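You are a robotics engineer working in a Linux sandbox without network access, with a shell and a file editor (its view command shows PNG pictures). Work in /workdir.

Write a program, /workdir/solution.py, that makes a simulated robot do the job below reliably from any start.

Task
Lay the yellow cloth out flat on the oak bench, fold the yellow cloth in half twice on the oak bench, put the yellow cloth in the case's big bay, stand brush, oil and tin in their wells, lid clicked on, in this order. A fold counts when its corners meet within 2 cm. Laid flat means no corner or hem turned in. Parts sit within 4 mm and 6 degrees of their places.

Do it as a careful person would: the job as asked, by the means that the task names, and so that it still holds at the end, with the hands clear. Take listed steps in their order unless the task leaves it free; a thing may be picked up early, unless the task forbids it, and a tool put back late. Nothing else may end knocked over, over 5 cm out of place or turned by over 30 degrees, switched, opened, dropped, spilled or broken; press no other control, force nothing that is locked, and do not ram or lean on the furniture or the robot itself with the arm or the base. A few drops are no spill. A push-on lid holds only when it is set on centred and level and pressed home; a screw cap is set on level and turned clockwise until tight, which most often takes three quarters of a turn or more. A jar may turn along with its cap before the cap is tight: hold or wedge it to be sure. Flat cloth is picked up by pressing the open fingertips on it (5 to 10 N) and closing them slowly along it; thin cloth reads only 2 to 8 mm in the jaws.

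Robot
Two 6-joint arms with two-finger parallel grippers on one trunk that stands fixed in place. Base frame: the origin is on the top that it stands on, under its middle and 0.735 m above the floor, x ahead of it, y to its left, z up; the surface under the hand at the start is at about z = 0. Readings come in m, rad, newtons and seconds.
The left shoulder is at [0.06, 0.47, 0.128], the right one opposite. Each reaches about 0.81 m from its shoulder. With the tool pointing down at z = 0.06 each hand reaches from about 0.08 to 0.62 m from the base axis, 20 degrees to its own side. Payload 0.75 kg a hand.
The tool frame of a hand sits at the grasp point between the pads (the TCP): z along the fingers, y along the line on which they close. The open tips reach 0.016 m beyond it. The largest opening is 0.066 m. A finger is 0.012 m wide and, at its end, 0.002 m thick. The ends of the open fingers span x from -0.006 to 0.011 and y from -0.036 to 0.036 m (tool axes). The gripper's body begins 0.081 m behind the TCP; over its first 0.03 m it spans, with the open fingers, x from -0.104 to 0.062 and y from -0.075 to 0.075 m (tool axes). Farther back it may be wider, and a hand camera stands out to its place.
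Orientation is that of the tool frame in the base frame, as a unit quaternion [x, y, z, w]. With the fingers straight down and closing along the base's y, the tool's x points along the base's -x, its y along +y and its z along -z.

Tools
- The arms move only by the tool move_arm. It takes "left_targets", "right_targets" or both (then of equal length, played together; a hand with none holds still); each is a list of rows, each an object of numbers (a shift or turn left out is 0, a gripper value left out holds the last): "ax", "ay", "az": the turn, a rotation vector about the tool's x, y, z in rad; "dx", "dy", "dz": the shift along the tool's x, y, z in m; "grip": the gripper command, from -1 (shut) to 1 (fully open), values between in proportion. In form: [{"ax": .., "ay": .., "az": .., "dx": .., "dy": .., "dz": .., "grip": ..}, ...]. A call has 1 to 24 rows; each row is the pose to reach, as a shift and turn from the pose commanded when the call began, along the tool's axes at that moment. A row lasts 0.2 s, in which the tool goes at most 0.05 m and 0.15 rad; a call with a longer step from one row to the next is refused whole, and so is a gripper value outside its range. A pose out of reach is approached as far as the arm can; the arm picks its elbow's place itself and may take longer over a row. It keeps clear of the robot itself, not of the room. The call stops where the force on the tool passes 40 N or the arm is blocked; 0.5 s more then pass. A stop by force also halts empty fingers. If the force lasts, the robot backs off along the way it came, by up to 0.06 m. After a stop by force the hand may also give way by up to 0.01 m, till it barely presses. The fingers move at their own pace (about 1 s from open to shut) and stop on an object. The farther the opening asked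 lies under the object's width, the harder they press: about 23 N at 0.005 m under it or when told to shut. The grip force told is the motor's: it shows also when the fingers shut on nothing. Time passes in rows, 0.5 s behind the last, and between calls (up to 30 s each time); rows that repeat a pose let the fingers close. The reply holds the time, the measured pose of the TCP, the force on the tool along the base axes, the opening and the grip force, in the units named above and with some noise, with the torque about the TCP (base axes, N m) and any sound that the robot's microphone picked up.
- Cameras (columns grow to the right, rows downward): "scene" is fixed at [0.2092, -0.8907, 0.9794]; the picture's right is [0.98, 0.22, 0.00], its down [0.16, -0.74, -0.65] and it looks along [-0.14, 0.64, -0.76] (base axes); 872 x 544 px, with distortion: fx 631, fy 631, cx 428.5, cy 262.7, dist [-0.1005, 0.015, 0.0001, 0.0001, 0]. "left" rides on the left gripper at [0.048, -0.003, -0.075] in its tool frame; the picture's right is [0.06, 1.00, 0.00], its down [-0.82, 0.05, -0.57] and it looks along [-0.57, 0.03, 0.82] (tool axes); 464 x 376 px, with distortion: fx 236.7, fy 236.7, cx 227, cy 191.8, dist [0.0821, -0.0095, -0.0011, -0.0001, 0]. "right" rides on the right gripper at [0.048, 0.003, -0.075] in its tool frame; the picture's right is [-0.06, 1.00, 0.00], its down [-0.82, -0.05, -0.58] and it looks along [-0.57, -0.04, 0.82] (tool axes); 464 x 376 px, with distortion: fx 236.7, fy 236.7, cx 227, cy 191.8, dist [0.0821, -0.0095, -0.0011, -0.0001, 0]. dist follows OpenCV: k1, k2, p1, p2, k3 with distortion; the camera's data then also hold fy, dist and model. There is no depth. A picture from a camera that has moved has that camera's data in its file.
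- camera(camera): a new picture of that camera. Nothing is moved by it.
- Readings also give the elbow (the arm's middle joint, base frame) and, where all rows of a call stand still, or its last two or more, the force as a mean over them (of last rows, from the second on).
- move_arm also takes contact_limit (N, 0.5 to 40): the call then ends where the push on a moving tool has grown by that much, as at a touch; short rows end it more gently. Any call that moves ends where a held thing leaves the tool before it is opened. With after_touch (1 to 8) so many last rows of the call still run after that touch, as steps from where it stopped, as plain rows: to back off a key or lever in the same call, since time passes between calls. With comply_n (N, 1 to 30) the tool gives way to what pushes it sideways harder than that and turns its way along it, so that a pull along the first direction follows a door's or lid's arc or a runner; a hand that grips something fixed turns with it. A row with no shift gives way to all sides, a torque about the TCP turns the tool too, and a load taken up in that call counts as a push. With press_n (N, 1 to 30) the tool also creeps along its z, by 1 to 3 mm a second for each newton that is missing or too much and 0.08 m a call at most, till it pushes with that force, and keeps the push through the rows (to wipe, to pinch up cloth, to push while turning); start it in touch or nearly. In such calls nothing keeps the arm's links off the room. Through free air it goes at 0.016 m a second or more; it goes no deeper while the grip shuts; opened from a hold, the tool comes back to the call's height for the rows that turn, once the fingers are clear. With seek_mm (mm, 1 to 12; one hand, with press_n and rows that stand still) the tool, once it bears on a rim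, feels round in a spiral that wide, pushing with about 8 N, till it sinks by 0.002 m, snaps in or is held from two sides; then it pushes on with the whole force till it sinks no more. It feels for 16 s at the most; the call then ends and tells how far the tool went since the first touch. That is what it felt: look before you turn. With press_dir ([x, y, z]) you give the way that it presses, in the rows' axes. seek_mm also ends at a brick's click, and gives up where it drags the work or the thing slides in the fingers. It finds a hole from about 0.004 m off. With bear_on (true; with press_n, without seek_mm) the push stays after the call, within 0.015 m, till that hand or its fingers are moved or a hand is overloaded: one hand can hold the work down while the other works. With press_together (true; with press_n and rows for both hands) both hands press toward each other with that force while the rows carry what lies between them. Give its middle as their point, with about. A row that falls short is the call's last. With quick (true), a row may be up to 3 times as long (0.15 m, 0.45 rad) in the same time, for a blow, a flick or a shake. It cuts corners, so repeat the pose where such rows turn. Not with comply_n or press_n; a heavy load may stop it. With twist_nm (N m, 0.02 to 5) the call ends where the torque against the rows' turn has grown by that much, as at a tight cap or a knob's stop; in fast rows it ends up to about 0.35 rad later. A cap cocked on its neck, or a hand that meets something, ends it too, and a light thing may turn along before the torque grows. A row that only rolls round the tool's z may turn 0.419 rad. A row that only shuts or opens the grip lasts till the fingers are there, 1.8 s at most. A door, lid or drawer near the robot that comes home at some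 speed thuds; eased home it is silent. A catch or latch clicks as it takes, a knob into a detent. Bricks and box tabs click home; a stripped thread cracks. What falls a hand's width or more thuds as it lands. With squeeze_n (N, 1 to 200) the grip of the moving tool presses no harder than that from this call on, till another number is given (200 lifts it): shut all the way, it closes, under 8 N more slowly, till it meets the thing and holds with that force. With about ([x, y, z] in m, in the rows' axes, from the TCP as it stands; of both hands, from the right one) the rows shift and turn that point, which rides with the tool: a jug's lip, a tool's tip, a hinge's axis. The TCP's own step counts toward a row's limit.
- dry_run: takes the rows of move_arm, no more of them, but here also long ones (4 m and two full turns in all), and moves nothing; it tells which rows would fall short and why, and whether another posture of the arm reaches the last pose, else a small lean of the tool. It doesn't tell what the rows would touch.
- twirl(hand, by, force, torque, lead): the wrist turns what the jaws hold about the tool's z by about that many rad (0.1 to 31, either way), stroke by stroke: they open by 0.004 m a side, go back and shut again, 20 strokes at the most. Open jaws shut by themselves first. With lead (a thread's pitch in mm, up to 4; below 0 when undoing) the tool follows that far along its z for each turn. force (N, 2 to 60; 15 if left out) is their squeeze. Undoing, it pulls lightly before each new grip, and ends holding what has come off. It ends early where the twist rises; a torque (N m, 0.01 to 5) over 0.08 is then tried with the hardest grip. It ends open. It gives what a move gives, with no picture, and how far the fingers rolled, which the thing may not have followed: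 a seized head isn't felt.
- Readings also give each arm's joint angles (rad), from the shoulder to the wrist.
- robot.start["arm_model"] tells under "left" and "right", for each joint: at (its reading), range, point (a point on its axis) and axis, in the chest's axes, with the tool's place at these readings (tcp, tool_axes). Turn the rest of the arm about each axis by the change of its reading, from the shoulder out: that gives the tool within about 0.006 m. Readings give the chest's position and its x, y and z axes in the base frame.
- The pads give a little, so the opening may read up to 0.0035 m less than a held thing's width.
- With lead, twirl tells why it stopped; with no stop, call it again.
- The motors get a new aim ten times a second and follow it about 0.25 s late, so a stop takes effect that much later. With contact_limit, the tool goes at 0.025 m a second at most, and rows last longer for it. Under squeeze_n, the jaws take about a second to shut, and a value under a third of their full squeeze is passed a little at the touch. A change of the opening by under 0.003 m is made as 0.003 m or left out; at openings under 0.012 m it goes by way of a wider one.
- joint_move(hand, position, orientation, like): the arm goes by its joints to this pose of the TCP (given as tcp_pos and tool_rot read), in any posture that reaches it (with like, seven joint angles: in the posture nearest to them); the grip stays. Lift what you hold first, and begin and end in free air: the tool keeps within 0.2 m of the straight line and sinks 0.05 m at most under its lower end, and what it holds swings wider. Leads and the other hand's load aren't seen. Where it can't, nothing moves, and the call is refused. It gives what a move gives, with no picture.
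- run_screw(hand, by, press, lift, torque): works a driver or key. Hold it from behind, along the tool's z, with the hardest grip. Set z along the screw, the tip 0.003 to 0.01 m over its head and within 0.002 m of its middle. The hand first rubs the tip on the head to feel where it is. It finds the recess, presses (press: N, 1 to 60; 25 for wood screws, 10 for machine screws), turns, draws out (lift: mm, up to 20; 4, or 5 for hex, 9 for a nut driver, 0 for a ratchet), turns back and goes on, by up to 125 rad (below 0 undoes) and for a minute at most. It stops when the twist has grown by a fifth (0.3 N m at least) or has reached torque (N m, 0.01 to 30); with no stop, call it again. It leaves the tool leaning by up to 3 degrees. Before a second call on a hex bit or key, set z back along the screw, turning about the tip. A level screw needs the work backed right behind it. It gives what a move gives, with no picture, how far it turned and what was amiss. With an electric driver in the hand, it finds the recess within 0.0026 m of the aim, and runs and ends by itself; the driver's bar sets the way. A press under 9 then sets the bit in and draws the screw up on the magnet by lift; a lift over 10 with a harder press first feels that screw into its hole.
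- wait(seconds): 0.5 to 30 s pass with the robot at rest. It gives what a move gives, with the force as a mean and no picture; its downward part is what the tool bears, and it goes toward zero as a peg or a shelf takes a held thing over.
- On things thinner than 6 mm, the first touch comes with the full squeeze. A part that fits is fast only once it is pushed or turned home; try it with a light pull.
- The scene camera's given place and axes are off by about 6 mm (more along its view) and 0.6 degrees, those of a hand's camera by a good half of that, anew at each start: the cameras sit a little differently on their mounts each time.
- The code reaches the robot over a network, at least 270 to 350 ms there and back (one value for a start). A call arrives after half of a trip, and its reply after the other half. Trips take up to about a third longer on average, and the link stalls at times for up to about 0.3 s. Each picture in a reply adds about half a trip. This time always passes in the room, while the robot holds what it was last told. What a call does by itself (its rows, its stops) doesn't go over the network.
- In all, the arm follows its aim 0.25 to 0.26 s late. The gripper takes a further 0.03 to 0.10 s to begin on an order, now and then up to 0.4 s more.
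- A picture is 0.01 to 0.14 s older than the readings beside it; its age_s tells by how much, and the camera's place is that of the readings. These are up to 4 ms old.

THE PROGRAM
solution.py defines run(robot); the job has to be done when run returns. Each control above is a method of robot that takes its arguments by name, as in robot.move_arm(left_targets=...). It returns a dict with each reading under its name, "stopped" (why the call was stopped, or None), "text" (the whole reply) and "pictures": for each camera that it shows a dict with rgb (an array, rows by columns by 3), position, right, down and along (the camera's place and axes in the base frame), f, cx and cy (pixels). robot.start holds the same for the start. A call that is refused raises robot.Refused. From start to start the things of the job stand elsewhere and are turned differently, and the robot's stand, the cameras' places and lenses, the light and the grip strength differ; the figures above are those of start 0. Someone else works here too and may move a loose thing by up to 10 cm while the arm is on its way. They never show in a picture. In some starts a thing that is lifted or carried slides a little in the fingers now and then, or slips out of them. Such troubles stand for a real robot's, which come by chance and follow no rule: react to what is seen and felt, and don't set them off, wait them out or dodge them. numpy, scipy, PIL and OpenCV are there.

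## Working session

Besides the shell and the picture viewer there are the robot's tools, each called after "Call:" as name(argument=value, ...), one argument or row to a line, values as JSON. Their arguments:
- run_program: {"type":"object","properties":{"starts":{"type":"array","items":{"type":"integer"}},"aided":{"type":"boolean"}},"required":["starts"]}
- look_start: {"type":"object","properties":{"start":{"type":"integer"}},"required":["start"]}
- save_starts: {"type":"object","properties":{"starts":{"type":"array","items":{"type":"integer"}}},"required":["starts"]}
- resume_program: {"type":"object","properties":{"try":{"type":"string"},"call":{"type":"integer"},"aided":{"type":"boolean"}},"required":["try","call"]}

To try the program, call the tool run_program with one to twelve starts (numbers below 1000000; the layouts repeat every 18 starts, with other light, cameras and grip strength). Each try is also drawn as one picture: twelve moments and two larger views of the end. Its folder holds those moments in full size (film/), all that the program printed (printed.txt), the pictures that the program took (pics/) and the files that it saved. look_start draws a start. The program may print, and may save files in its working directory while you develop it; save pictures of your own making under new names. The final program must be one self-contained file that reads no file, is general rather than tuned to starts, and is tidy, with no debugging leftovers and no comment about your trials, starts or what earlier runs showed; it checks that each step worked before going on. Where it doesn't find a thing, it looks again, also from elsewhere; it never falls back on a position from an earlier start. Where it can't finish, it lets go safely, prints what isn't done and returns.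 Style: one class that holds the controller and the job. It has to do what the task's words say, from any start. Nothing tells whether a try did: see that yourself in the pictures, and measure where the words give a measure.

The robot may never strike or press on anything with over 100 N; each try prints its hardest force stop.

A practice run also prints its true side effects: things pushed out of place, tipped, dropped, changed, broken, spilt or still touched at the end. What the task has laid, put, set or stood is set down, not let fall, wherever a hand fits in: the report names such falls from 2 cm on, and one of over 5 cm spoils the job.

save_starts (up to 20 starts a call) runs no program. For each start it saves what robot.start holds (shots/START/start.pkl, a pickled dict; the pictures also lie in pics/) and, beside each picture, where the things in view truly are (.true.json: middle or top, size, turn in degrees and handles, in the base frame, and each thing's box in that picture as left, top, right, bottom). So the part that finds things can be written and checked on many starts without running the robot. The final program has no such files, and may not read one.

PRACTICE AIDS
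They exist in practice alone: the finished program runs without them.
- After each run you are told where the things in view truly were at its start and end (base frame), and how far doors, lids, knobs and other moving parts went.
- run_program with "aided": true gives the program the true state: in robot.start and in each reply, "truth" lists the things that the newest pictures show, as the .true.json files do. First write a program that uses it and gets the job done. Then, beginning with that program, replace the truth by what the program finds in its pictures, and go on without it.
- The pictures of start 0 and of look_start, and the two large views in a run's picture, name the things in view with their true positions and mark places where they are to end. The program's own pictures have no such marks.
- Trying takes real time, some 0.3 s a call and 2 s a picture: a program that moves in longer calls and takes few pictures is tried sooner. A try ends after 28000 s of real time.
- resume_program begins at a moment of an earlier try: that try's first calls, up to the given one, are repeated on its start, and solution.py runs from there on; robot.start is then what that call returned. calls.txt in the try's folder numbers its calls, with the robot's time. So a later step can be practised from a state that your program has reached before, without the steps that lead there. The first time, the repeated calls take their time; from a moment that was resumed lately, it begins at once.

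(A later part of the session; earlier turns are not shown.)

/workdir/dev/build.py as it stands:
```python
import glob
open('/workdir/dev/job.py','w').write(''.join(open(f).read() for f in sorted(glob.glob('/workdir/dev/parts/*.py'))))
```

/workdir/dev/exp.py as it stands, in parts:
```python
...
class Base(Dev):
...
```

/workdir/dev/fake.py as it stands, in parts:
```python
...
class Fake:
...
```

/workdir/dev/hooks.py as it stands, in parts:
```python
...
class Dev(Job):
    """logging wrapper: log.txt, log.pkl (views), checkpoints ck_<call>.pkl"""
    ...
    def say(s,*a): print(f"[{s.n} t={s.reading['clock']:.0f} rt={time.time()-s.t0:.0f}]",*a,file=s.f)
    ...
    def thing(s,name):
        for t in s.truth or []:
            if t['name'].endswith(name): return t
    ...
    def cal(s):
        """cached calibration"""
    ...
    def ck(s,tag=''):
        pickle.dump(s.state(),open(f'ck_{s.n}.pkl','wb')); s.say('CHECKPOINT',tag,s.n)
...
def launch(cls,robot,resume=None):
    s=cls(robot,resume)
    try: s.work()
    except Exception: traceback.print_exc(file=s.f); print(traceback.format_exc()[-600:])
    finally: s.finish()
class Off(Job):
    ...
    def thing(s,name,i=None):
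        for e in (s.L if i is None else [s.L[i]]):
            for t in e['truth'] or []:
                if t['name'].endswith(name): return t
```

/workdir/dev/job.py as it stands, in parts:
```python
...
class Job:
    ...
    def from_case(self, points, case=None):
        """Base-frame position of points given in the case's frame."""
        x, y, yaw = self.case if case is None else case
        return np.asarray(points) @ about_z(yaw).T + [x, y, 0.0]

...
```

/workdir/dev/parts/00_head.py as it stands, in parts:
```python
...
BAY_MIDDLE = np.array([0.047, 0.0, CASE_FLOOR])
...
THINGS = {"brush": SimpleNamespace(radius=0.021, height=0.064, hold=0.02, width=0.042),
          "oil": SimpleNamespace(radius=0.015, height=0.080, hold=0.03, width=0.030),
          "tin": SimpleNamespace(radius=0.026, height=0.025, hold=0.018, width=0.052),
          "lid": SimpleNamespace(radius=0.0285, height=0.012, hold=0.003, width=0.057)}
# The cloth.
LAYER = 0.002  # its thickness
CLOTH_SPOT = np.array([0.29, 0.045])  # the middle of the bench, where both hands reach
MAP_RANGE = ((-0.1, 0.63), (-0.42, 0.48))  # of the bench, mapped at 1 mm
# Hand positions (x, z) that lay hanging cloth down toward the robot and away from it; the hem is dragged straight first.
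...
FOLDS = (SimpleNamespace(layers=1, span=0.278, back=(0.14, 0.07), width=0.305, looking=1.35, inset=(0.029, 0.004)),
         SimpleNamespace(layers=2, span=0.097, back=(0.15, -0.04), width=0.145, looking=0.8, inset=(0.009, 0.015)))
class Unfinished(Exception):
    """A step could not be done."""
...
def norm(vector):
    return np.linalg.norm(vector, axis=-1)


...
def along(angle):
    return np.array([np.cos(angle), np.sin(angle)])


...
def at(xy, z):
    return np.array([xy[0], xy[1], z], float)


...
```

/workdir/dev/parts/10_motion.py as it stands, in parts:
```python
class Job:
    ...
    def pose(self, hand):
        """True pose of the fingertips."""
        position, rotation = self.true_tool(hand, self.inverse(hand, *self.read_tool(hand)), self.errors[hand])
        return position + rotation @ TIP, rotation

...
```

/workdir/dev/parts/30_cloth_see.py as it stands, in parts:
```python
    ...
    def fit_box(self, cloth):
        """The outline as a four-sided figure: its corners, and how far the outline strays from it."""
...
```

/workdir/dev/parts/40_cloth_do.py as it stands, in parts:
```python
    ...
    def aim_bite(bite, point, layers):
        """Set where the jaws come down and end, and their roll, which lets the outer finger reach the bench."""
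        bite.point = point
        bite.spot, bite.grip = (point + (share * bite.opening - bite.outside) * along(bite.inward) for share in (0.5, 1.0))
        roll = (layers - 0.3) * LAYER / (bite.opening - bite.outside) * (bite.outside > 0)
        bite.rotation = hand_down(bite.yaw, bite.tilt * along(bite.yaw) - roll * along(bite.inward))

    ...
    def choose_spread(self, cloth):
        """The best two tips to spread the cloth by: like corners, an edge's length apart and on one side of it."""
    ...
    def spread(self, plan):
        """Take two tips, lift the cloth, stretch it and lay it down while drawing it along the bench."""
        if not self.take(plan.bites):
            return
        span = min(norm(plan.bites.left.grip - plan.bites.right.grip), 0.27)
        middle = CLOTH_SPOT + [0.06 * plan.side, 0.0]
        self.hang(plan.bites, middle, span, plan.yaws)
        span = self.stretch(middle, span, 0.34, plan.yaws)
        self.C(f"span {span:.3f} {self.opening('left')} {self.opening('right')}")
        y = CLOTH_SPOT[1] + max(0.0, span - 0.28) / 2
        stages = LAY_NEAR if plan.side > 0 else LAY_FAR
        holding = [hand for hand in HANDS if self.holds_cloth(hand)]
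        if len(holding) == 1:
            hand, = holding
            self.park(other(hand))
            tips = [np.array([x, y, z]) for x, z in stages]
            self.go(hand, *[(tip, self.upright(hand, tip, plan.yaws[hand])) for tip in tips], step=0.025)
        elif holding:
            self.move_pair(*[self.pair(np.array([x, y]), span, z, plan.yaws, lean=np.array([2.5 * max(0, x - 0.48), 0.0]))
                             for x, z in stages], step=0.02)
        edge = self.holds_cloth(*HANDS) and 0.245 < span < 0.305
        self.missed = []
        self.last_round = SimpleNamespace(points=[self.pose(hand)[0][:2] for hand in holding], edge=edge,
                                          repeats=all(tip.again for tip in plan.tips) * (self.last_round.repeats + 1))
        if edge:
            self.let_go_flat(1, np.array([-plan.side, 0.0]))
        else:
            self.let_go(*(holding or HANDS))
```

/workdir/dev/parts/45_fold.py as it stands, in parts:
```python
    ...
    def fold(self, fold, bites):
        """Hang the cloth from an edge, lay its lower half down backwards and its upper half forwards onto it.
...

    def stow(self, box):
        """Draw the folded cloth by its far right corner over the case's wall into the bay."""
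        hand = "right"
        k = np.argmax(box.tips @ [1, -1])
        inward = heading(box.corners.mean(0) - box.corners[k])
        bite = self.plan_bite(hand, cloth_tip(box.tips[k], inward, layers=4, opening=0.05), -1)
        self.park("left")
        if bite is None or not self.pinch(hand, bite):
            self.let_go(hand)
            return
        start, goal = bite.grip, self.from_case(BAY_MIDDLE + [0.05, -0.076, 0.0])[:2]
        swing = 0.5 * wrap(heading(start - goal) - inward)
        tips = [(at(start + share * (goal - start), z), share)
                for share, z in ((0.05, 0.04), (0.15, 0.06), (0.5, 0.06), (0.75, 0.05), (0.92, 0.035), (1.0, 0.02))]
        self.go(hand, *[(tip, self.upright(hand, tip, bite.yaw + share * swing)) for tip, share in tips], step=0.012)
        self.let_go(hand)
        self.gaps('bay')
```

```bash
cd /workdir && cat dev/exp2.py; cat dev/t10.py dev/fake.py dev/lg.sh dev/maps.py dev/show.py; cat solution.py; cat dev/parts_old1/40_cloth_do.py | sed -n '/def lay_flat/,$p'
```

```text
from exp import *
import re
def here(): return int(re.search(r'start(\d+)',os.getcwd()).group(1)) if 'start' in os.getcwd() else -1
class F(Dev):
    C=Base.C; T=Base.T
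    def scoop(s,h,spot,R,opening,slide,floor=0.0,press=8,end=0.0):
        s.travel(h,at(spot,floor+0.03),R,opening,height=0.09)
        s.go(h,(at(spot,floor+0.008),R),step=0.007); s.st(h,'down')
        cl=np.linspace(opening,end,int(opening/0.007)+1)[1:]; p,r=s.arms[h].command
        rows=[(p,r,opening)]*5+[(p+at(slide,0)*(1-o/opening),r,o) for o in cl]+[(p+at(slide,0),r,end)]
        s.send({h:rows},press_n=press,press_dir=s.press_way(h)); 
        t=s.pose(h)[0]; s.say('closed',h,'moved',((t[:2]-spot)*1e3).round(),'want',(slide*1e3).round(),'z',t[2],s.opening(h),s.reading[h+'_grip_force'])
        s.go(h,*[(at(t,floor+0.018),R)]*2)
        return t[:2]
    def yaw_for(s,h,spot,inward,sense):
        w=heading(spot-s.arms[h].shoulder[:2]); return w+wrap(inward+sense*np.pi/2-w)
def runno(): return int(re.search(r'runs/(\d+)_',os.getcwd()).group(1)) if 'runs' in os.getcwd() else -1
CK={2:105,4:110,14:89,13:137}
class G(F):
    def pinch(s,h,b):
        r=Dev.pinch(s,h,b); s.say('pinch',h,b.spot,'yaw',round(b.yaw,2),'tilt',b.tilt,r,s.opening(h),'corner dist',(norm(s.T()-s.pose(h)[0])*1e3).round()); return r
    def gaps(s,tag):
        T=s.T(); s.C(tag); s.say('GAPS',tag,[(i,j,int(norm(T[i]-T[j])*1e3)) for i,j in combinations(range(4),2) if norm(T[i]-T[j])<0.15])
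    def box(s,spot,z):
        i0=len(s.views); cl=s.survey_cloth(spot,z); b=s.fit_box(cl); s.say('area',cl.area,b and (b.sides,b.bulge,b.blunt)); s.maps.append(dict(views=range(i0,len(s.views)),tips=None,truth=s.T())); return cl,b
FULL={'brush':'brush','oil':'bottle','tin':'wax tin','lid':'lid'}
class H(G):
    def tr(s,name):
        t=s.thing(FULL[name])
        if t: s.__dict__.setdefault('last',{})[name]=t
        return s.last[name]
    def tt(s,name,hand,goal=None):
        t=s.tr(name); f=at(t['centre'],t['foot_top_z'][0]); tip,R=s.pose(hand)
        s.say('   TRUE',name,(f*1e3).round(),'tilt',t['tilt'],'model-true',((tip+R@s.held-f)*1e3).round(1),'' if goal is None else ('true-goal',((f-goal)*1e3).round(1)))
    def refine(s,hand,name):
        s.pic(hand,name); t=s.tr(name); s.feet[name]=at(t['centre'],t['foot_top_z'][0])
    def true_feet(s):
        for n in THINGS: t=s.tr(n); s.feet[n]=at(t['centre'],0)
    def cloth_all(s):
        s.maps=[]; spot=None
        for it in range(6):
            i0=len(s.views); cl=s.survey_cloth(spot); b=s.fit_box(cl); s.C(); s.say('area',cl.area,b and (b.sides,b.bulge,b.blunt))
            flat=b and b.sides.min()>.29 and b.bulge<.012 and b.blunt.max()<.016 and cl.area>.089
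            if here()<0 and it==1: flat=True; b.tips=np.array([[.47,.18],[.47,-.12],[.17,-.12],[.17,.18]])
            plan=None if flat else s.choose_spread(cl,s.released)
            s.maps.append(dict(views=range(i0,len(s.views)),tips=plan and plan.tips,truth=s.T())); s.ck('survey')
            if not plan: break
            s.say('plan',plan.yaws,plan.side,plan.cost); s.spread(plan); spot=CLOTH_SPOT
        if not flat: return
        c=b.tips; ends=[c[np.argmax(c@[1,sg])] for sg in (1,-1)]
        if here()<0: H.corner_ahead=lambda s,h,l,z:np.array([l+.08,.22 if h=='left' else -.08])
        ok=s.fold(s.plan_edge(ends,1),0.30,1,0.14,0.07); s.gaps('fold1')
        cl,b=s.box(np.array([0.25,0.07]),0.005); s.ck('fold1')
        if not ok: return
        ends=[b.tips[np.argmax(b.tips@d)] for d in ([1,-1],[-1,-1])]
        if here()<0: ends=[np.array([.33,-.08]),np.array([.175,-.08])]; H.corner_ahead=lambda s,h,l,z:np.array([l+.08,.08 if h=='left' else -.07])
        s.say('ends',ends)
        ok=s.fold(s.plan_edge(ends,2),0.155,2,0.16,0.0); s.gaps('fold2')
        cl,b=s.box(np.array([0.28,0.0]),0.008); s.ck('fold2')
        if not ok: return
        ends=[b.tips[np.argmax(b.tips@d)] for d in ([1,1],[1,-1])]; m=(ends[0]+ends[1])/2; p=cl.outline[norm(cl.outline-m).argmin()]
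        bite=s.plan_bite('right',p,heading(ends[0]-ends[1])+np.pi/2,-1,4,opening=0.05); s.park('left')
        if s.pinch('right',bite):
            P=lambda x,y,z:(np.array([x,y,z]),s.upright('right',np.array([x,y,z]),np.pi/2))
            s.go('right',(at(bite.grip-[.03,0],.1),bite.rotation),P(.24,-.05,.22),P(.21,-.29,.22),step=0.025); s.call('wait',seconds=1.0); s.gaps('hang'); s.pic('scene')
            s.go('right',P(.21,-.29,.16),P(.27,-.29,.09),P(.33,-.29,.035),P(.345,-.29,.02),step=0.015); s.let_go('right'); s.gaps('bay')
            s.look_down('right',np.array([.287,-.29]),0.2); s.ck('bay')
class K(H):
    def strip(s,views=(19,20,21),run='032_start7'):
        o=Off(run); V=[o.view(i) for i in views]; cl=s.map_cloth(V,0.005); return cl,s.fit_box(cl)
    def duo(s,tips,yaws,leans):
        """poses for both hands at given tips, leaning apart as needed"""
        ax=unit((tips[0]-tips[1])[:2])
        for apart in np.arange(0,.75,.1):
            P={h:(t,s.upright(h,t,yaws[i],leans[i]-sg*apart*ax)) for i,(h,t,sg) in enumerate(zip(HANDS,tips,(1,-1)))}
            if hands_gap(*P.values())>.02: break
        return P
    def closeup(s,h,p,yaw,z=0.07):
        tip=at(p-0.02*along(yaw),z); R=s.reachable(h,tip,hand_viewing(tip,at(p,0),yaw)); s.make_room(other(h),(tip,R)); s.travel(h,tip,R,OPEN); s.pic(h,'close')
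import sys; sys.path.insert(0,'/workdir/dev'); sys.path.insert(0,'/workdir')
from fake import *
import solution
os.chdir('/workdir/tmp')
solution.Exp.calibrate_on=lambda s,h,L:[s.aim(h,*x) for x in L]
solution.Exp.cal=solution.Exp.calibrate
solution.Exp.ck=lambda s,t='':0
solution.run(Fake(int(sys.argv[1]) if len(sys.argv)>1 else 7))
print(open('log.txt').read()[-150:])
"""kinematic stand-in robot, to catch plain errors before a run"""
import sys; sys.path.insert(0,'/workdir/dev')
from hooks import *
class Fake:
    class Refused(Exception): pass
    def __init__(s,k):
        s.start=pickle.load(open(f'/workdir/shots/{k}/start.pkl','rb')); s.r={k:v for k,v in s.start.items() if k not in('pictures','arm_model')}
        import json,glob
        s.start['truth']=s.r['truth']=json.load(open(glob.glob(f'/workdir/shots/{k}/pics/*scene*.true.json')[0]))
        T=s.r['truth']; s.start['truth']=s.r['truth']=T if isinstance(T,list) else T['things']
        s.r['text']=''; s.r['stopped']=None
    def move_arm(s,**k):
        for h in HANDS:
            rows=k.get(h+'_targets')
            if not rows: continue
            assert len(rows)<=24
            r=rows[-1]; R=Rotation.from_quat(s.r[h+'_tool_rot']).as_matrix()
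            s.r[h+'_tcp_pos']=np.array(s.r[h+'_tcp_pos'])+R@[r['dx'],r['dy'],r['dz']]
            s.r[h+'_tool_rot']=Rotation.from_matrix(R@turn([r['ax'],r['ay'],r['az']])).as_quat()
            if 'grip' in r: s.r[h+'_opening']=max(.002,(r['grip']+1)/2*OPEN)
        s.r['clock']+=.2*len(k.get('left_targets') or k['right_targets'])+.8
        return dict(s.r)
    def joint_move(s,**k): return dict(s.r)
    def wait(s,**k): return dict(s.r)
    def camera(s,camera): return dict(pictures={camera:s.start['pictures'][camera]},text='',stopped=None)
#!/bin/bash
# lg.sh RUN PATTERN WIDTH
for r in $(echo $1 | tr ',' ' '); do echo "== $r"; sed "s/'stops so far[^']*',\? \?//; s/np.float64//g; s/array//g" /workdir/runs/$r/log.txt | grep -v "! \[\]" | grep -E "$2" | sed -E 's/^\[([0-9]+) t=[0-9]+ rt=[0-9]+\]/\1/' | cut -c1-${3:-160}; done
import sys; sys.path.insert(0,'/workdir/dev')
from hooks import *
from mont import mont
from show import findrun
def top(o,views,xr=(0.0,0.58),yr=(-0.22,0.30),z=0.003):
    P=grid(xr,yr,0.001,z); best=np.zeros(P.shape[:2]); im=np.zeros(P.shape[:2]+(3,),np.uint8)
    for v in views:
        px=project(v,P); r=v.pos-P; w=(in_picture(v,px)&(sample(v.robot,px)<.5))*(r[...,2]/norm(r))**8/r[...,2]**3
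        c=cv2.remap(v.rgb[...,::-1].copy(),px[...,0].astype(np.float32),px[...,1].astype(np.float32),cv2.INTER_LINEAR)
        im[w>best]=c[w>best]; best=np.maximum(best,w)
    return np.ascontiguousarray(im[::-1,::-1]),lambda p:(int(round((yr[1]-p[1])*1000-1)),int(round((xr[1]-p[0])*1000-1)))
if __name__=='__main__':
    ims=[]
    for run in sys.argv[1].split(','):
        run=findrun(run); o=Off(run)
        for j,m in enumerate(o.maps):
            if len(sys.argv)>4 and j not in [q%len(o.maps) for q in eval(sys.argv[4])]: continue
            V=[o.view(i) for i in m['views']]; cl=o.map_cloth(V); im,f=top(o,V)
            cv2.polylines(im,[np.array([f(p) for p in cl.outline])],True,(255,255,255),1)
            for t in o.cloth_tips(cl): cv2.putText(im,f'{t.score:.1f}',f(t.point-0.02*along(t.inward)+[0,.015]),0,.6,(0,255,0),2)
            for k,c in enumerate(m['truth']): cv2.circle(im,f(c),5,(255,0,0),2)
            for t in m['tips'] or []: cv2.arrowedLine(im,f(t.point),f(t.point+0.03*along(t.inward)),(0,0,255),2)
            ims.append((im,f"{run.split('start')[1]}:{j} n={len(V)} {m.get('tag','')}"))
    cv2.imwrite('/workdir/tmp/a.png',mont(ims,int(sys.argv[2]),int(sys.argv[3])))
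import sys; sys.path.insert(0,'/workdir/dev')
from hooks import *
from mont import mont
import glob
def findrun(r):
    return r if '_' in r else os.path.basename(sorted(glob.glob('/workdir/runs/*_start'+r))[-1])
if __name__=='__main__':
    ims=[]
    for run in sys.argv[1].split(','):
        run=findrun(run); o=Off(run)
        idx=eval(sys.argv[2]) if sys.argv[2]!='all' else range(len(o.L))
        for i in idx:
            if i>=len(o.L) or i<-len(o.L): continue
            v=o.view(i); im=v.rgb[...,::-1].copy(); cl=o.thing('cloth',i)
            if cl:
                for k,(u,w) in enumerate(project(v,cl['own_corners'])):
                    if abs(u)<2000 and abs(w)<2000: cv2.circle(im,(int(u),int(w)),3,(255,0,0),1); cv2.putText(im,str(k),(int(u)+4,int(w)-4),0,.4,(255,0,0),1)
            if v.camera=='scene':
                u,w=project(v,[0.28,0.03,0.06]); k=v.lens[0,0]/norm(v.pos-[.28,0,0])*.42; W=int(2*k); H=int(W*376/464)
                u=int(np.clip(u-W/2,0,im.shape[1]-W)); w=int(np.clip(w-H/2,0,im.shape[0]-H)); im=im[w:w+H,u:u+W]
            ims.append((im,f"{run.split('start')[1]}:{i%len(o.L)} {v.camera} {v.tag}"))
    cv2.imwrite('/workdir/tmp/a.png',mont(ims,int(sys.argv[3]) if len(sys.argv)>3 else 4,int(sys.argv[4]) if len(sys.argv)>4 else 400))
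import sys; sys.path.insert(0,'/workdir/dev')
from exp3 import *
class Exp(L):
    def work(s):
        s.setup()
        bites=s.plan_bites([s.A,s.B+0.024*s.out],(s.h0+np.pi/4+.25,s.h0),(1,-1),2)
        s.under2(bites,0.097,np.array([.015,.012]),-0.045)
        s.gather('left',-0.75*np.pi)
        cl,b=s.box(np.array([.24,0]),.008)
        p=cl.outline[np.argmax(cl.outline@[1,-1])]
        s.drag_in(p,0.75*np.pi,np.array([.355,-.355]),-1)
def run(robot): launch(Exp,robot,'/workdir/runs/032_start7/ck_124.pkl')
    def lay_flat(self):
        """Spread the cloth until it lies as a full square; returns that square."""
        spot = None
        for _ in range(10):
            cloth = self.survey_cloth(spot)
            box = self.fit_box(cloth)
            if box and box.sides.min() > 0.29 and box.bulge < 0.012 and box.blunt.max() < 0.016 and cloth.area > 0.089:
                return box
            plan = self.choose_spread(cloth, self.released)
            if plan is None:
                raise Unfinished("the cloth lies where the hands cannot take it")
            self.spread(plan)
            spot = CLOTH_SPOT
        raise Unfinished("the cloth could not be laid flat")
```

```bash
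cd /workdir && python3 - <<'E'
import re
p='dev/parts/40_cloth_do.py'; s=open(p).read()
s=s.replace("bite.tilt * along(bite.yaw) - roll * along(bite.inward))","bite.tilt * along(bite.yaw) + roll * along(bite.inward))")
open(p,'w').write(s)
p='dev/parts/10_motion.py'; s=open(p).read()
print(s[:900])
E
cat dev/exp.py | head -40; python3 -c "
import json,glob
t=json.load(open(glob.glob('/workdir/shots/7/pics/*scene*.true.json')[0])); print(json.dumps(t)[:3500])"; grep -n "area" runs/032_start*/log.txt | cut -c1-200 | head -50
```

```text
class Job:
    """The controller and the job."""

    def __init__(self, robot):
        self.robot = robot
        self.reading = robot.start
        self.arms = {hand: self.describe_arm(hand) for hand in HANDS}
        self.errors = {"left": np.zeros(15), "right": np.zeros(15), "scene": np.zeros(6)}
        self.sightings = []
        self.wood = {}
        self.case = None
        self.places = {}
        self.feet = {}
        self.done = []
        self.released = []

    # ------------------------------------------------------------------ kinematics

    def describe_arm(self, hand):
        """Link sizes, joint ranges, camera mount and command state of one arm."""
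        model = self.robot.start["arm_model"][hand]
        points = np.array(model["point"])
        sense = np.sign(model["axis"][0][2])
        upper = points[3] - points[1]
        crank = np.arcsin(upper[:2] @ along
from hooks import *
class Base(Dev):
    def C(s,tag=''):
        t=s.thing('cloth'); s.say('CLOTH',tag,(np.array(t['own_corners'])*1000).round().astype(int).tolist(),t['lies_open'],t['top_z']); return np.array(t['own_corners'])[:,:2]
    def T(s): return np.array(s.thing('cloth')['own_corners'])
    def pdir(s,h):
        out=unit(s.pose(h)[0][:2]-s.arms[h].shoulder[:2]); return (s.arms[h].command[1].T@unit(at(-0.3*out,-1))).tolist()
    def pinch(s,h,xy,R,opening=0.055,press=8):
        s.travel(h,at(xy,0.025),R,opening,height=0.05)
        r=s.go(h,(at(xy,0.008),R),step=0.006)
        s.set_jaws([h],[opening]*5+list(np.linspace(opening,0,int(opening/0.007)+1))[1:]+[0],press_n=press,press_dir=s.pdir(h)); s.st(h,'closed')
        s.go(h,(at(xy,0.016),R),(at(xy,0.016),R))
        return s.opening(h)>0.0005
{"time_s": 0.0, "things": [{"name": "yellow cloth", "centre": [0.212, 0.015, 0.014], "corners": [[0.177, -0.091, 0.003], [0.34, -0.016, 0.001], [0.203, 0.177, 0.001], [0.117, -0.001, 0.002]], "top_z": 0.047, "own_corners": [[0.174, 0.025, 0.001], [0.156, -0.068, 0.001], [0.34, -0.016, 0.001], [0.203, 0.177, 0.001]], "lies_open": 0.37, "box": [361, 205, 480, 282]}, {"name": "oak bench", "top": [0.225, 0.035, 0.0], "size": [1.18, 0.8], "yaw": -90.0}, {"name": "case's big bay", "top": [0.287, -0.29, 0.005], "size": [0.22, 0.214], "yaw": -90.0}, {"name": "small wax tin", "centre": [0.245, 0.31, 0.013], "size": [0.052, 0.052, 0.025], "yaw": -106.0, "tilt": 0, "foot_top_z": [0.0, 0.025], "box": [282, 274, 309, 301]}, {"name": "small oil bottle", "centre": [0.242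, 0.413, 0.04], "size": [0.03, 0.03, 0.08], "yaw": 41.0, "tilt": 0, "foot_top_z": [0.0, 0.08], "box": [237, 286, 258, 318]}, {"name": "round polish brush", "centre": [0.06, 0.328, 0.032], "size": [0.042, 0.042, 0.064], "yaw": -37.0, "tilt": 0, "foot_top_z": [0.0, 0.064], "box": [309, 343, 333, 374]}, {"name": "small wax tin lid", "centre": [0.359, 0.243, 0.006], "size": [0.057, 0.056, 0.012], "yaw": 74.0, "tilt": 0, "foot_top_z": [0.0, 0.012], "box": [294, 230, 320, 253]}, {"name": "small carton of corners", "centre": [0.59, -0.481, 0.025], "size": [0.062, 0.046, 0.05], "yaw": -86.0, "tilt": 0, "foot_top_z": [0.0, 0.05], "box": [513, 67, 535, 98]}, {"name": "small carton of zip pulls", "centre": [0.59, -0.403, 0.029], "size": [0.062, 0.046, 0.058], "yaw": -90.0, "tilt": 0, "foot_top_z": [0.0, 0.058], "box": [488, 73, 518, 105]}, {"name": "small carton of sliders", "centre": [0.59, -0.325, 0.033], "size": [0.062, 0.046, 0.066], "yaw": -93.0, "tilt": 0, "foot_top_z": [0.0, 0.066], "box": [462, 78, 493, 114]}, {"name": "care case", "centre": [0.24, -0.29, 0.016], "size": [0.232, 0.32, 0.032], "yaw": -90.0, "tilt": 0, "foot_top_z": [0.0, 0.032], "box": [463, 131, 622, 259]}, {"name": "small carton of toggles", "centre": [0.59, 0.331, 0.025], "size": [0.062, 0.046, 0.05], "yaw": -85.0, "tilt": 0, "foot_top_z": [0.0, 0.05], "box": [232, 171, 254, 200]}]}
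runs/032_start13/log.txt:9:[10 t=20 rt=26] area 0.0276310842560302 (array([0.1405, 0.2765, 0.1514, 0.1691]), np.float64(0.03598058400051275), array([0.0056, 0.0216, 0.0559, 0.0032]))
runs/032_start13/log.txt:29:[42 t=96 rt=259] area 0.05333537152679137 (array([0.1628, 0.2859, 0.3396, 0.2895]), np.float64(0.03405378734593263), array([0.0047, 0.0501, 0.0019, 0.0549]))
runs/032_start13/log.txt:52:[77 t=170 rt=448] area 0.09337963128011954 (array([0.3107, 0.3141, 0.3081, 0.3037]), np.float64(0.032037846246893924), array([0.0017, 0.0173, 0.0074, 0.0323]))
runs/032_start13/log.txt:67:[104 t=237 rt=604] area 0.09531567040536672 (array([0.3171, 0.3133, 0.3099, 0.3068]), np.float64(0.0287413861720391), array([0.0391, 0.003 , 0.0103, 0.0068]))
runs/032_start13/log.txt:82:[131 t=306 rt=771] area 0.08892252633431934 (array([0.279 , 0.3059, 0.2944, 0.3193]), np.float64(0.011086983910330571), array([0.0162, 0.0015, 0.0145, 0.0077]))
runs/032_start13/log.txt:97:[162 t=388 rt=947] area 0.09128911273158555 (array([0.2767, 0.3111, 0.3238, 0.3177]), np.float64(0.019437214111688045), array([0.0234, 0.0009, 0.0415, 0.008 ]))
runs/032_start14/log.txt:9:[10 t=19 rt=26] area 0.028504628746129624 (array([0.1094, 0.2191, 0.1702, 0.2049]), np.float64(0.030570285233878454), array([0.0107, 0.0003, 0.0304, 0.0105]))
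runs/032_start14/log.txt:37:[55 t=120 rt=267] area 0.0960525375736424 (array([0.3172, 0.3011, 0.3145, 0.3093]), np.float64(0.008716196436784236), array([0.0022, 0.0063, 0.0091, 0.0008]))
runs/032_start14/log.txt:48:[79 t=170 rt=383] area 0.09511711934266162 (array([0.3163, 0.2969, 0.3144, 0.3126]), np.float64(0.010092706696234865), array([0.0023, 0.0113, 0.0128, 0.0101]))
runs/032_start15/log.txt:21:[44 t=80 rt=111] area 0.03203765907169323 (array([0.1361, 0.2172, 0.1839, 0.2263]), np.float64(0.025527817231703144), array([0.0007, 0.0137, 0.0224, 0.0213]))
runs/032_start15/log.txt:41:[77 t=155 rt=344] area 0.04147609504949636 (array([0.4131, 0.2642, 0.1138, 0.1697]), np.float64(0.037829326016636126), array([0.0333, 0.0326, 0.002 , 0.0059]))
runs/032_start15/log.txt:57:[104 t=218 rt=486] area 0.0955857522924416 (array([0.3076, 0.3146, 0.3087, 0.3097]), np.float64(0.00851727422827044), array([0.0016, 0.0113, 0.0192, 0.0003]))
runs/032_start15/log.txt:72:[132 t=283 rt=630] area 0.08830649287985538 (array([0.3166, 0.2804, 0.313 , 0.282 ]), np.float64(0.00263433392819378), array([0.0077, 0.0068, 0.0012, 0.0033]))
runs/032_start15/log.txt:87:[160 t=353 rt=784] area 0.09532186587657131 (array([0.3097, 0.3202, 0.3161, 0.2986]), np.float64(0.014283064427580476), array([0.0155, 0.0289, 0.0075, 0.0057]))
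runs/032_start15/log.txt:103:[189 t=421 rt=935] area 0.09723404784980323 (array([0.3158, 0.3152, 0.3087, 0.3142]), np.float64(0.009403151159908734), array([0.0073, 0.0249, 0.0076, 0.0111]))
runs/032_start2/log.txt:8:[7 t=9 rt=13] area 0.027285756129133094 (array([0.1302, 0.1599, 0.1815, 0.2373]), np.float64(0.03221432476073138), array([0.0151, 0.0006, 0.005 , 0.0383]))
runs/032_start2/log.txt:17:[29 t=56 rt=192] area 0.027793989992711328 (array([0.1333, 0.1546, 0.1897, 0.2409]), np.float64(0.03898683584277536), array([0.0094, 0.0023, 0.0023, 0.0457]))
runs/032_start2/log.txt:40:[64 t=129 rt=416] area 0.06211241928565152 (array([0.2818, 0.2717, 0.1699, 0.3242]), np.float64(0.029693066553012695), array([0.0111, 0.0047, 0.0023, 0.041 ]))
runs/032_start2/log.txt:55:[94 t=210 rt=606] area 0.07242985159484552 (array([0.2943, 0.2198, 0.2528, 0.3281]), np.float64(0.02567337654037624), array([0.0198, 0.0004, 0.0004, 0.0168]))
runs/032_start2/log.txt:72:[128 t=295 rt=813] area 0.07198664002491702 (array([0.2661, 0.2819, 0.2827, 0.2606]), np.float64(0.026849357514295687), array([0.0117, 0.026 , 0.0133, 0.0011]))
runs/032_start2/log.txt:85:[154 t=350 rt=908] area 0.07181998484243193 (array([0.2596, 0.2808, 0.2877, 0.2605]), np.float64(0.02650858740960056), array([0.0159, 0.0264, 0.0166, 0.0005]))
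runs/032_start20/log.txt:21:[44 t=84 rt=119] area 0.027728294204973483 (array([0.1315, 0.1588, 0.1847, 0.2396]), np.float64(0.034417641861623056), array([0.0164, 0.0007, 0.0057, 0.0381]))
runs/032_start20/log.txt:56:[84 t=165 rt=392] area 0.04813292084599288 (array([0.1331, 0.1725, 0.2625, 0.3769]), np.float64(0.05147486622324055), array([0.0213, 0.0061, 0.0006, 0.0005]))
runs/032_start20/log.txt:74:[97 t=190 rt=436] area 0.04862553603252351 (array([0.1355, 0.1764, 0.2587, 0.3726]), np.float64(0.0551458106502687), array([0.02  , 0.0089, 0.0002, 0.0005]))
runs/032_start20/log.txt:92:[110 t=215 rt=476] area 0.049126754783711216 (array([0.1508, 0.3819, 0.2579, 0.2952]), np.float64(0.033084951334858864), array([0.0045, 0.0985, 0.0061, 0.0105]))
runs/032_start20/log.txt:142:[143 t=291 rt=681] area 0.05146052243215611 (array([0.134 , 0.3625, 0.2742, 0.3111]), np.float64(0.03774064252436811), array([0.0073, 0.0854, 0.0054, 0.0022]))
runs/032_start20/log.txt:160:[156 t=316 rt=716] area 0.052115790902206784 (array([0.1121, 0.3405, 0.2769, 0.3152]), np.float64(0.033555292027997466), array([0.0073, 0.0613, 0.0101, 0.0021]))
runs/032_start3/log.txt:9:[9 t=12 rt=18] area 0.02572354097145842 (array([0.1204, 0.1058, 0.2368, 0.2788]), np.float64(0.026427751350618787), array([0.0055, 0.0059, 0.004 , 0.0574]))
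runs/032_start3/log.txt:30:[41 t=82 rt=258] area 0.060775485140289354 (array([0.267 , 0.224 , 0.2432, 0.2561]), np.float64(0.02648206127269313), array([0.009 , 0.0022, 0.0028, 0.0253]))
runs/032_start3/log.txt:45:[69 t=147 rt=418] area 0.08489665294255958 (array([0.2696, 0.307 , 0.2905, 0.3104]), np.float64(0.02282445060662674), array([0.0179, 0.0101, 0.0144, 0.0073]))
runs/032_start3/log.txt:62:[100 t=222 rt=598] area 0.08497614496308792 (array([0.3203, 0.3046, 0.2998, 0.2602]), np.float64(0.01320633541375953), array([0.0058, 0.0321, 0.0027, 0.0162]))
runs/032_start3/log.txt:73:[124 t=272 rt=699] area 0.0855641744409774 (array([0.3152, 0.2951, 0.3106, 0.2646]), np.float64(0.011097303692427913), array([0.0023, 0.0194, 0.0043, 0.0186]))
runs/032_start3/log.txt:89:[153 t=342 rt=865] area 0.08502862658251252 (array([0.3139, 0.3128, 0.308 , 0.254 ]), np.float64(0.015152041396622233), array([0.0023, 0.0324, 0.0048, 0.0177]))
runs/032_start4/log.txt:8:[7 t=10 rt=15] area 0.022880857289871433 (array([0.1124, 0.2279, 0.1172, 0.2025]), np.float64(0.03134274800047289), array([0.004 , 0.0049, 0.0398, 0.0039]))
runs/032_start4/log.txt:35:[45 t=92 rt=276] area 0.04467108226111533 (array([0.2031, 0.3368, 0.3104, 0.245 ]), np.float64(0.02496008339891314), array([0.0061, 0.0524, 0.0063, 0.02  ]))
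runs/032_start4/log.txt:53:[74 t=157 rt=464] area 0.0621309091285487 (array([0.1891, 0.2317, 0.3034, 0.2899]), np.float64(0.02210160247498219), array([0.0038, 0.0051, 0.0005, 0.0128]))
runs/032_start4/log.txt:68:[102 t=224 rt=621] area 0.06943294432915881 (array([0.2887, 0.2882, 0.3059, 0.1887]), np.float64(0.0107126108025122), array([0.01  , 0.0014, 0.0165, 0.0023]))
runs/032_start4/log.txt:83:[131 t=301 rt=819] area 0.07365240670315107 (array([0.3163, 0.2897, 0.3083, 0.1972]), np.float64(0.023103421254524838), array([0.0046, 0.0274, 0.0057, 0.0031]))
runs/032_start4/log.txt:98:[158 t=360 rt=959] area 0.08870406384640268 (array([0.2753, 0.3048, 0.315 , 0.3053]), np.float64(0.026965300811817243), array([0.006 , 0.0127, 0.011 , 0.0102]))
runs/032_start7/log.txt:9:[9 t=13 rt=19] area 0.035209463147647085 (array([0.0975, 0.1806, 0.3028, 0.3112]), np.float64(0.03233842472298394), array([0.0063, 0.0019, 0.0007, 0.1037]))
runs/032_start7/log.txt:31:[44 t=89 rt=257] area 0.042245333396430315 (array([0.2702, 0.1045, 0.18  , 0.3999]), np.float64(0.02439309820734429), array([0.0379, 0.0009, 0.0068, 0.021 ]))
runs/032_start7/log.txt:41:[66 t=137 rt=374] area 0.042695155735153686 (array([0.2494, 0.2783, 0.3404, 0.189 ]), np.float64(0.02754709786998515), array([0.0003, 0.0386, 0.0177, 0.0684]))
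runs/032_start7/log.txt:60:[99 t=211 rt=531] area 0.09633843821956158 (array([0.3105, 0.3104, 0.3114, 0.3133]), np.float64(0.007306309589573708), array([0.001 , 0.0076, 0.0097, 0.0115]))
runs/032_start7/log.txt:76:[124 t=266 rt=673] area 0.04749529388160094 (array([0.3161, 0.1483, 0.3076, 0.1594]), np.float64(0.008210601957828686), array([0.0021, 0.0007, 0.0092, 0.0153]))
runs/032_start7/log.txt:94:[149 t=324 rt=865] area 0.026646542696020924 (array([0.1679, 0.1498, 0.173 , 0.1757]), np.float64(0.01715696994091564), array([0.0063, 0.0103, 0.0034, 0.0257]))
```

```bash
cd /workdir && python3 - <<'E'
p='dev/parts/10_motion.py'; s=open(p).read()
s=s.replace("        self.released = []\n","        self.missed = []\n        self.last_round = SimpleNamespace(points=[], edge=False, repeats=0)\n")
open(p,'w').write(s)
p='dev/parts/45_fold.py'; s=open(p).read()
s=s.replace('''    def stow(self, box):''','''    def count_folds(self, cloth, box):
        """How often the cloth lies folded, going by its outline; None unless it is flat or neatly folded."""
        if box is None:
            return None
        short, long = sorted((box.sides[::2], box.sides[1::2]), key=sum)
        if short.min() > 0.29 and cloth.area > 0.089 and box.bulge < 0.012:
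            return 0 if (box.blunt < np.where(box.points < 2.05, 0.028, 0.016)).all() else None
        if long.min() > 0.29 and 0.135 < short.min() and short.max() < 0.175 and box.bulge < 0.014:
            return 1
        if box.sides.min() > 0.13 and box.sides.max() < 0.185 and box.bulge < 0.02:
            return 2
        return None

    def fold_cloth(self):
        """Lay the cloth flat and fold it twice, starting over where a fold has gone wrong; returns its outline."""
        made, spot = None, None
        for _ in range(ROUNDS):
            cloth = self.survey_cloth(spot, 0.003 + LAYER * (made or 0))
            box = self.fit_box(cloth)
            seen = self.count_folds(cloth, box)
            self.state_log(cloth, box, seen, made)
            made = seen if seen in (0, made) else None
            if made == 2:
                return box
            bites = None if made is None else (self.plan_first_fold, self.plan_second_fold)[made](box)
            if bites:
                made += self.fold(FOLDS[made], bites) is not None
                self.last_round = SimpleNamespace(points=[], edge=True, repeats=0)
                spot = np.array([0.25, 0.05 if made < 2 else 0.0])
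                continue
            plan = self.choose_spread(cloth)
            self.maps[-1]["tips"] = plan and plan.tips
            if plan is None:
                raise Unfinished("the cloth lies where the hands cannot take it")
            self.spread(plan)
            made, spot = None, CLOTH_SPOT
        raise Unfinished("the cloth could not be laid flat and folded")

    def stow(self, box):''')
open(p,'w').write(s)
p='dev/parts/00_head.py'; s=open(p).read()
s=s.replace("LAYER = 0.002  # its thickness\n","LAYER = 0.002  # its thickness\nROUNDS = 10  # of spreading and folding, at the most\n")
open(p,'w').write(s)
E
cat > dev/exp4.py <<'E'
from exp import *
import re
def here(): return int(re.search(r'start(\d+)',os.getcwd()).group(1)) if 'start' in os.getcwd() else -1
FULL={'brush':'brush','oil':'bottle','tin':'wax tin','lid':'lid'}
mm=lambda a:np.round(np.asarray(a)*1e3).astype(int).tolist()
class M(Dev):
    C=Base.C; T=Base.T
    def __init__(s,*a):
        Dev.__init__(s,*a); s.maps=[]; s.i0=0
    def gaps(s,tag):
        T=s.T(); s.C(tag); s.say('GAPS',tag,[(i,j,int(norm(T[i]-T[j])*1e3)) for i,j in combinations(range(4),2) if norm(T[i]-T[j])<0.12])
    def survey_cloth(s,*a,**k):
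        s.i0=len(s.views); return Dev.survey_cloth(s,*a,**k)
    def state_log(s,cl,b,seen,made):
        s.gaps('survey'); s.say('STATE seen',seen,'made',made,'area',round(cl.area,4),'open',s.thing('cloth')['lies_open'],b and (mm(b.sides),mm(b.bulge),mm(b.blunt),b.points.round(1).tolist()))
        s.maps.append(dict(views=range(s.i0,len(s.views)),tips=None,truth=s.T(),tag=f'{seen}')); s.made=made; s.ck('survey')
    def tr(s,name):
        t=s.thing(FULL[name])
        if t: s.__dict__.setdefault('last',{})[name]=t
        return s.last[name]
    def tt(s,name,hand,goal=None):
        t=s.tr(name); f=at(t['centre'],t['foot_top_z'][0]); tip,R=s.pose(hand)
        s.say('   TRUE',name,(f*1e3).round(),'tilt',t['tilt'],'model-true',((tip+R@s.held-f)*1e3).round(1),'' if goal is None else ('true-goal',((f-goal)*1e3).round(1)))
    def true_feet(s):
        for n in THINGS:
            try: t=s.tr(n); s.feet[n]=at(t['centre'],0)
            except Exception: s.say('no truth',n)
E
cat > solution.py <<'E'
import sys; sys.path.insert(0,'/workdir/dev')
from exp4 import *
class Exp(M):
    def work(s):
        s.true_feet(); s.cal()
        box=s.fold_cloth()
        s.stow(box)
        cl=s.survey_cloth(s.from_case(BAY_MIDDLE)[:2],0.01); s.state_log(cl,s.fit_box(cl),None,None)
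def run(robot): launch(Exp,robot)
E
python3 dev/build.py; timeout 550 python3 dev/t10.py; tail -20 tmp/log.txt | cut -c1-200; ls cache | wc -l
```

```text
Traceback (most recent call last):
  File "/workdir/dev/hooks.py", line 62, in launch
    try: s.work()
         ~~~~~~^^
  File "/workdir/solution.py", line 6, in work
    box=s.fold_cloth()
  File "/workdir/dev/job.py", line 1310, in fold_cloth
    raise Unfinished("the cloth could not be laid flat and folded")
job.Unfinished: the cloth could not be laid flat and folded

    raise Unfinished("the cloth could not be laid flat and folded")
job.Unfinished: the cloth could not be laid flat and folded
[295 t=451 rt=38] END

[287 t=437 rt=38] pinch left [0.2103 0.1713] yaw 0.47 tilt 0.0 extra 0.0 True 0.002
[288 t=438 rt=38]    ! ['']
[289 t=443 rt=38]    ! ['']
[290 t=443 rt=38]   pic 90 right sight_tip ([[0.174, 0.025, 0.001], [0.156, -0.068, 0.001], [0.34, -0.016, 0.001], [0.203, 0.177, 0.001]], 0.37)
[290 t=443 rt=38] sighted right None
[291 t=444 rt=38]    ! ['']
[292 t=446 rt=38]    ! ['']
[293 t=447 rt=38]    ! ['']
[294 t=449 rt=38]    ! ['']
[295 t=451 rt=38]    ! ['']
Traceback (most recent call last):
  File "/workdir/dev/hooks.py", line 62, in launch
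    try: s.work()
         ~~~~~~^^
  File "/workdir/solution.py", line 6, in work
    box=s.fold_cloth()
  File "/workdir/dev/job.py", line 1310, in fold_cloth
    raise Unfinished("the cloth could not be laid flat and folded")
job.Unfinished: the cloth could not be laid flat and folded
[295 t=451 rt=38] END
12
```

```bash
cd /workdir && cat > dev/t11.py <<'E'
import sys; sys.path.insert(0,'/workdir/dev'); sys.path.insert(0,'/workdir')
from fake import *
import solution
os.chdir('/workdir/tmp')
E=solution.Exp
E.calibrate_on=lambda s,h,L:[s.aim(h,*x) for x in L]
E.cal=E.calibrate
E.ck=lambda s,t='':0
E.sight_tip=lambda s,h,b:b.point
seq=iter([None,0,1,2,2,2])
boxes=iter([None,[[.47,.18],[.17,.18],[.17,-.12],[.47,-.12]],[[.33,.22],[.175,.22],[.175,-.08],[.33,-.08]],[[.33,.07],[.175,.07],[.175,-.08],[.33,-.08]],None])
def fb(s,cl):
    c=next(boxes)
    if c is None: return None
    c=np.array(c); return SimpleNamespace(corners=c,tips=c,sides=np.ones(4),bulge=0.,blunt=np.zeros(4),points=np.zeros(4))
E.fit_box=fb
E.count_folds=lambda s,c,b:next(seq)
E.corner_ahead=lambda s,h,l,z:np.array([l+.08,(.22 if h=='left' else -.085) if z<.003 else (.035 if h=='left' else -.11)])
solution.run(Fake(int(sys.argv[1]) if len(sys.argv)>1 else 7))
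E
timeout 550 python3 dev/t11.py; grep -v "! \[''\]" tmp/log.txt | grep -v "pic \|CLOTH\|GAPS" | cut -c1-200 | tail -50
```

```text
[31 t=51 rt=4] STATE seen None made None area 0.0366 open 0.37 None
[32 t=56 rt=4] sighted left [0. 0.]
[34 t=61 rt=4] closed left [0.2107 0.1391 0.009 ] off [  9.8 -19.6  -1. ] F [-0.7, -1.1, -0.8] open 0.002 0.1
[35 t=62 rt=4] pinch left [0.196  0.1686] yaw 0.47 tilt 0.0 extra 0.0 True 0.002
[37 t=68 rt=4] sighted right [0. 0.]
[39 t=73 rt=4] closed right [ 0.3124 -0.0068  0.0079] off [-19.7   7.   -2.1] F [-0.1, 0.3, -0.3] open 0.002 0.1
[40 t=75 rt=4] pinch right [ 0.3427 -0.017 ] yaw 1.28 tilt 0.0 extra 0.0 True 0.002
[72 t=125 rt=8] STATE seen 0 made None area 0.0366 open 0.37 ([1000, 1000, 1000, 1000], 0, [0, 0, 0, 0], [0.0, 0.0, 0.0, 0.0])
[73 t=128 rt=8] sighted left [0. 0.]
[75 t=134 rt=8] closed left [0.4473 0.1555 0.0076] off [-14.9 -16.7  -0.4] F [-0.7, -1.1, -0.8] open 0.002 0.1
[76 t=135 rt=8] pinch left [0.47 0.18] yaw -0.79 tilt 0.0 extra 0.0 True 0.002
[78 t=140 rt=8] sighted right [0. 0.]
[80 t=145 rt=8] closed right [ 0.4482 -0.0965  0.0064] off [-14.   15.7  -1.6] F [-0.1, 0.3, -0.3] open 0.002 0.1
[81 t=147 rt=8] pinch right [ 0.47 -0.12] yaw 0.79 tilt 0.0 extra 0.0 True 0.002
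[87 t=162 rt=8]  left [0.2916 0.2156 0.0109] off [ 0.6 -0.4 -1.1] F [-0.7, -1.1, -0.8] open 0.002 0.1
[87 t=162 rt=8]  right [ 0.2914 -0.0619  0.0104] off [ 0.4  0.1 -1.6] F [-0.1, 0.3, -0.3] open 0.002 0.1
[109 t=188 rt=11] STATE seen 1 made 1 area 0.0366 open 0.37 ([1000, 1000, 1000, 1000], 0, [0, 0, 0, 0], [0.0, 0.0, 0.0, 0.0])
[110 t=190 rt=11] sighted left [0. 0.]
[112 t=196 rt=11] closed left [ 0.301  -0.0651  0.0068] off [-19.5   9.3  -3.2] F [-0.7, -1.1, -0.8] open 0.002 0.1
[113 t=197 rt=11] pinch left [ 0.33 -0.08] yaw -2.11 tilt 0.45 extra 0.0 True 0.002
[115 t=203 rt=11] sighted right [0. 0.]
[117 t=209 rt=11] closed right [ 0.2026 -0.0479  0.0066] off [ 1.6 21.1 -3.4] F [-0.1, 0.3, -0.3] open 0.002 0.1
[118 t=210 rt=11] pinch right [ 0.201 -0.08 ] yaw 0.0 tilt 0.45 extra 0.0 True 0.002
[124 t=228 rt=12]  left [0.3222 0.0191 0.0156] off [ 1.2 -0.9 -0.4] F [-0.7, -1.1, -0.8] open 0.002 0.1
[124 t=228 rt=12]  right [ 0.3222 -0.0764  0.0163] off [1.2 0.6 0.3] F [-0.1, 0.3, -0.3] open 0.002 0.1
[140 t=244 rt=15] STATE seen 2 made 2 area 0.0367 open 0.37 ([1000, 1000, 1000, 1000], 0, [0, 0, 0, 0], [0.0, 0.0, 0.0, 0.0])
[142 t=252 rt=15] sighted right [0. 0.]
[144 t=257 rt=15] closed right [ 0.3011 -0.0513  0.0122] off [-18.2  18.3  -1.8] F [-0.1, 0.3, -0.3] open 0.002 0.1
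[145 t=258 rt=15] pinch right [ 0.33 -0.08] yaw 0.8 tilt 0.0 extra 0.0 True 0.002
[162 t=280 rt=19] STATE seen None made None area 0.0368 open 0.37 None
[162 t=280 rt=19] END
```

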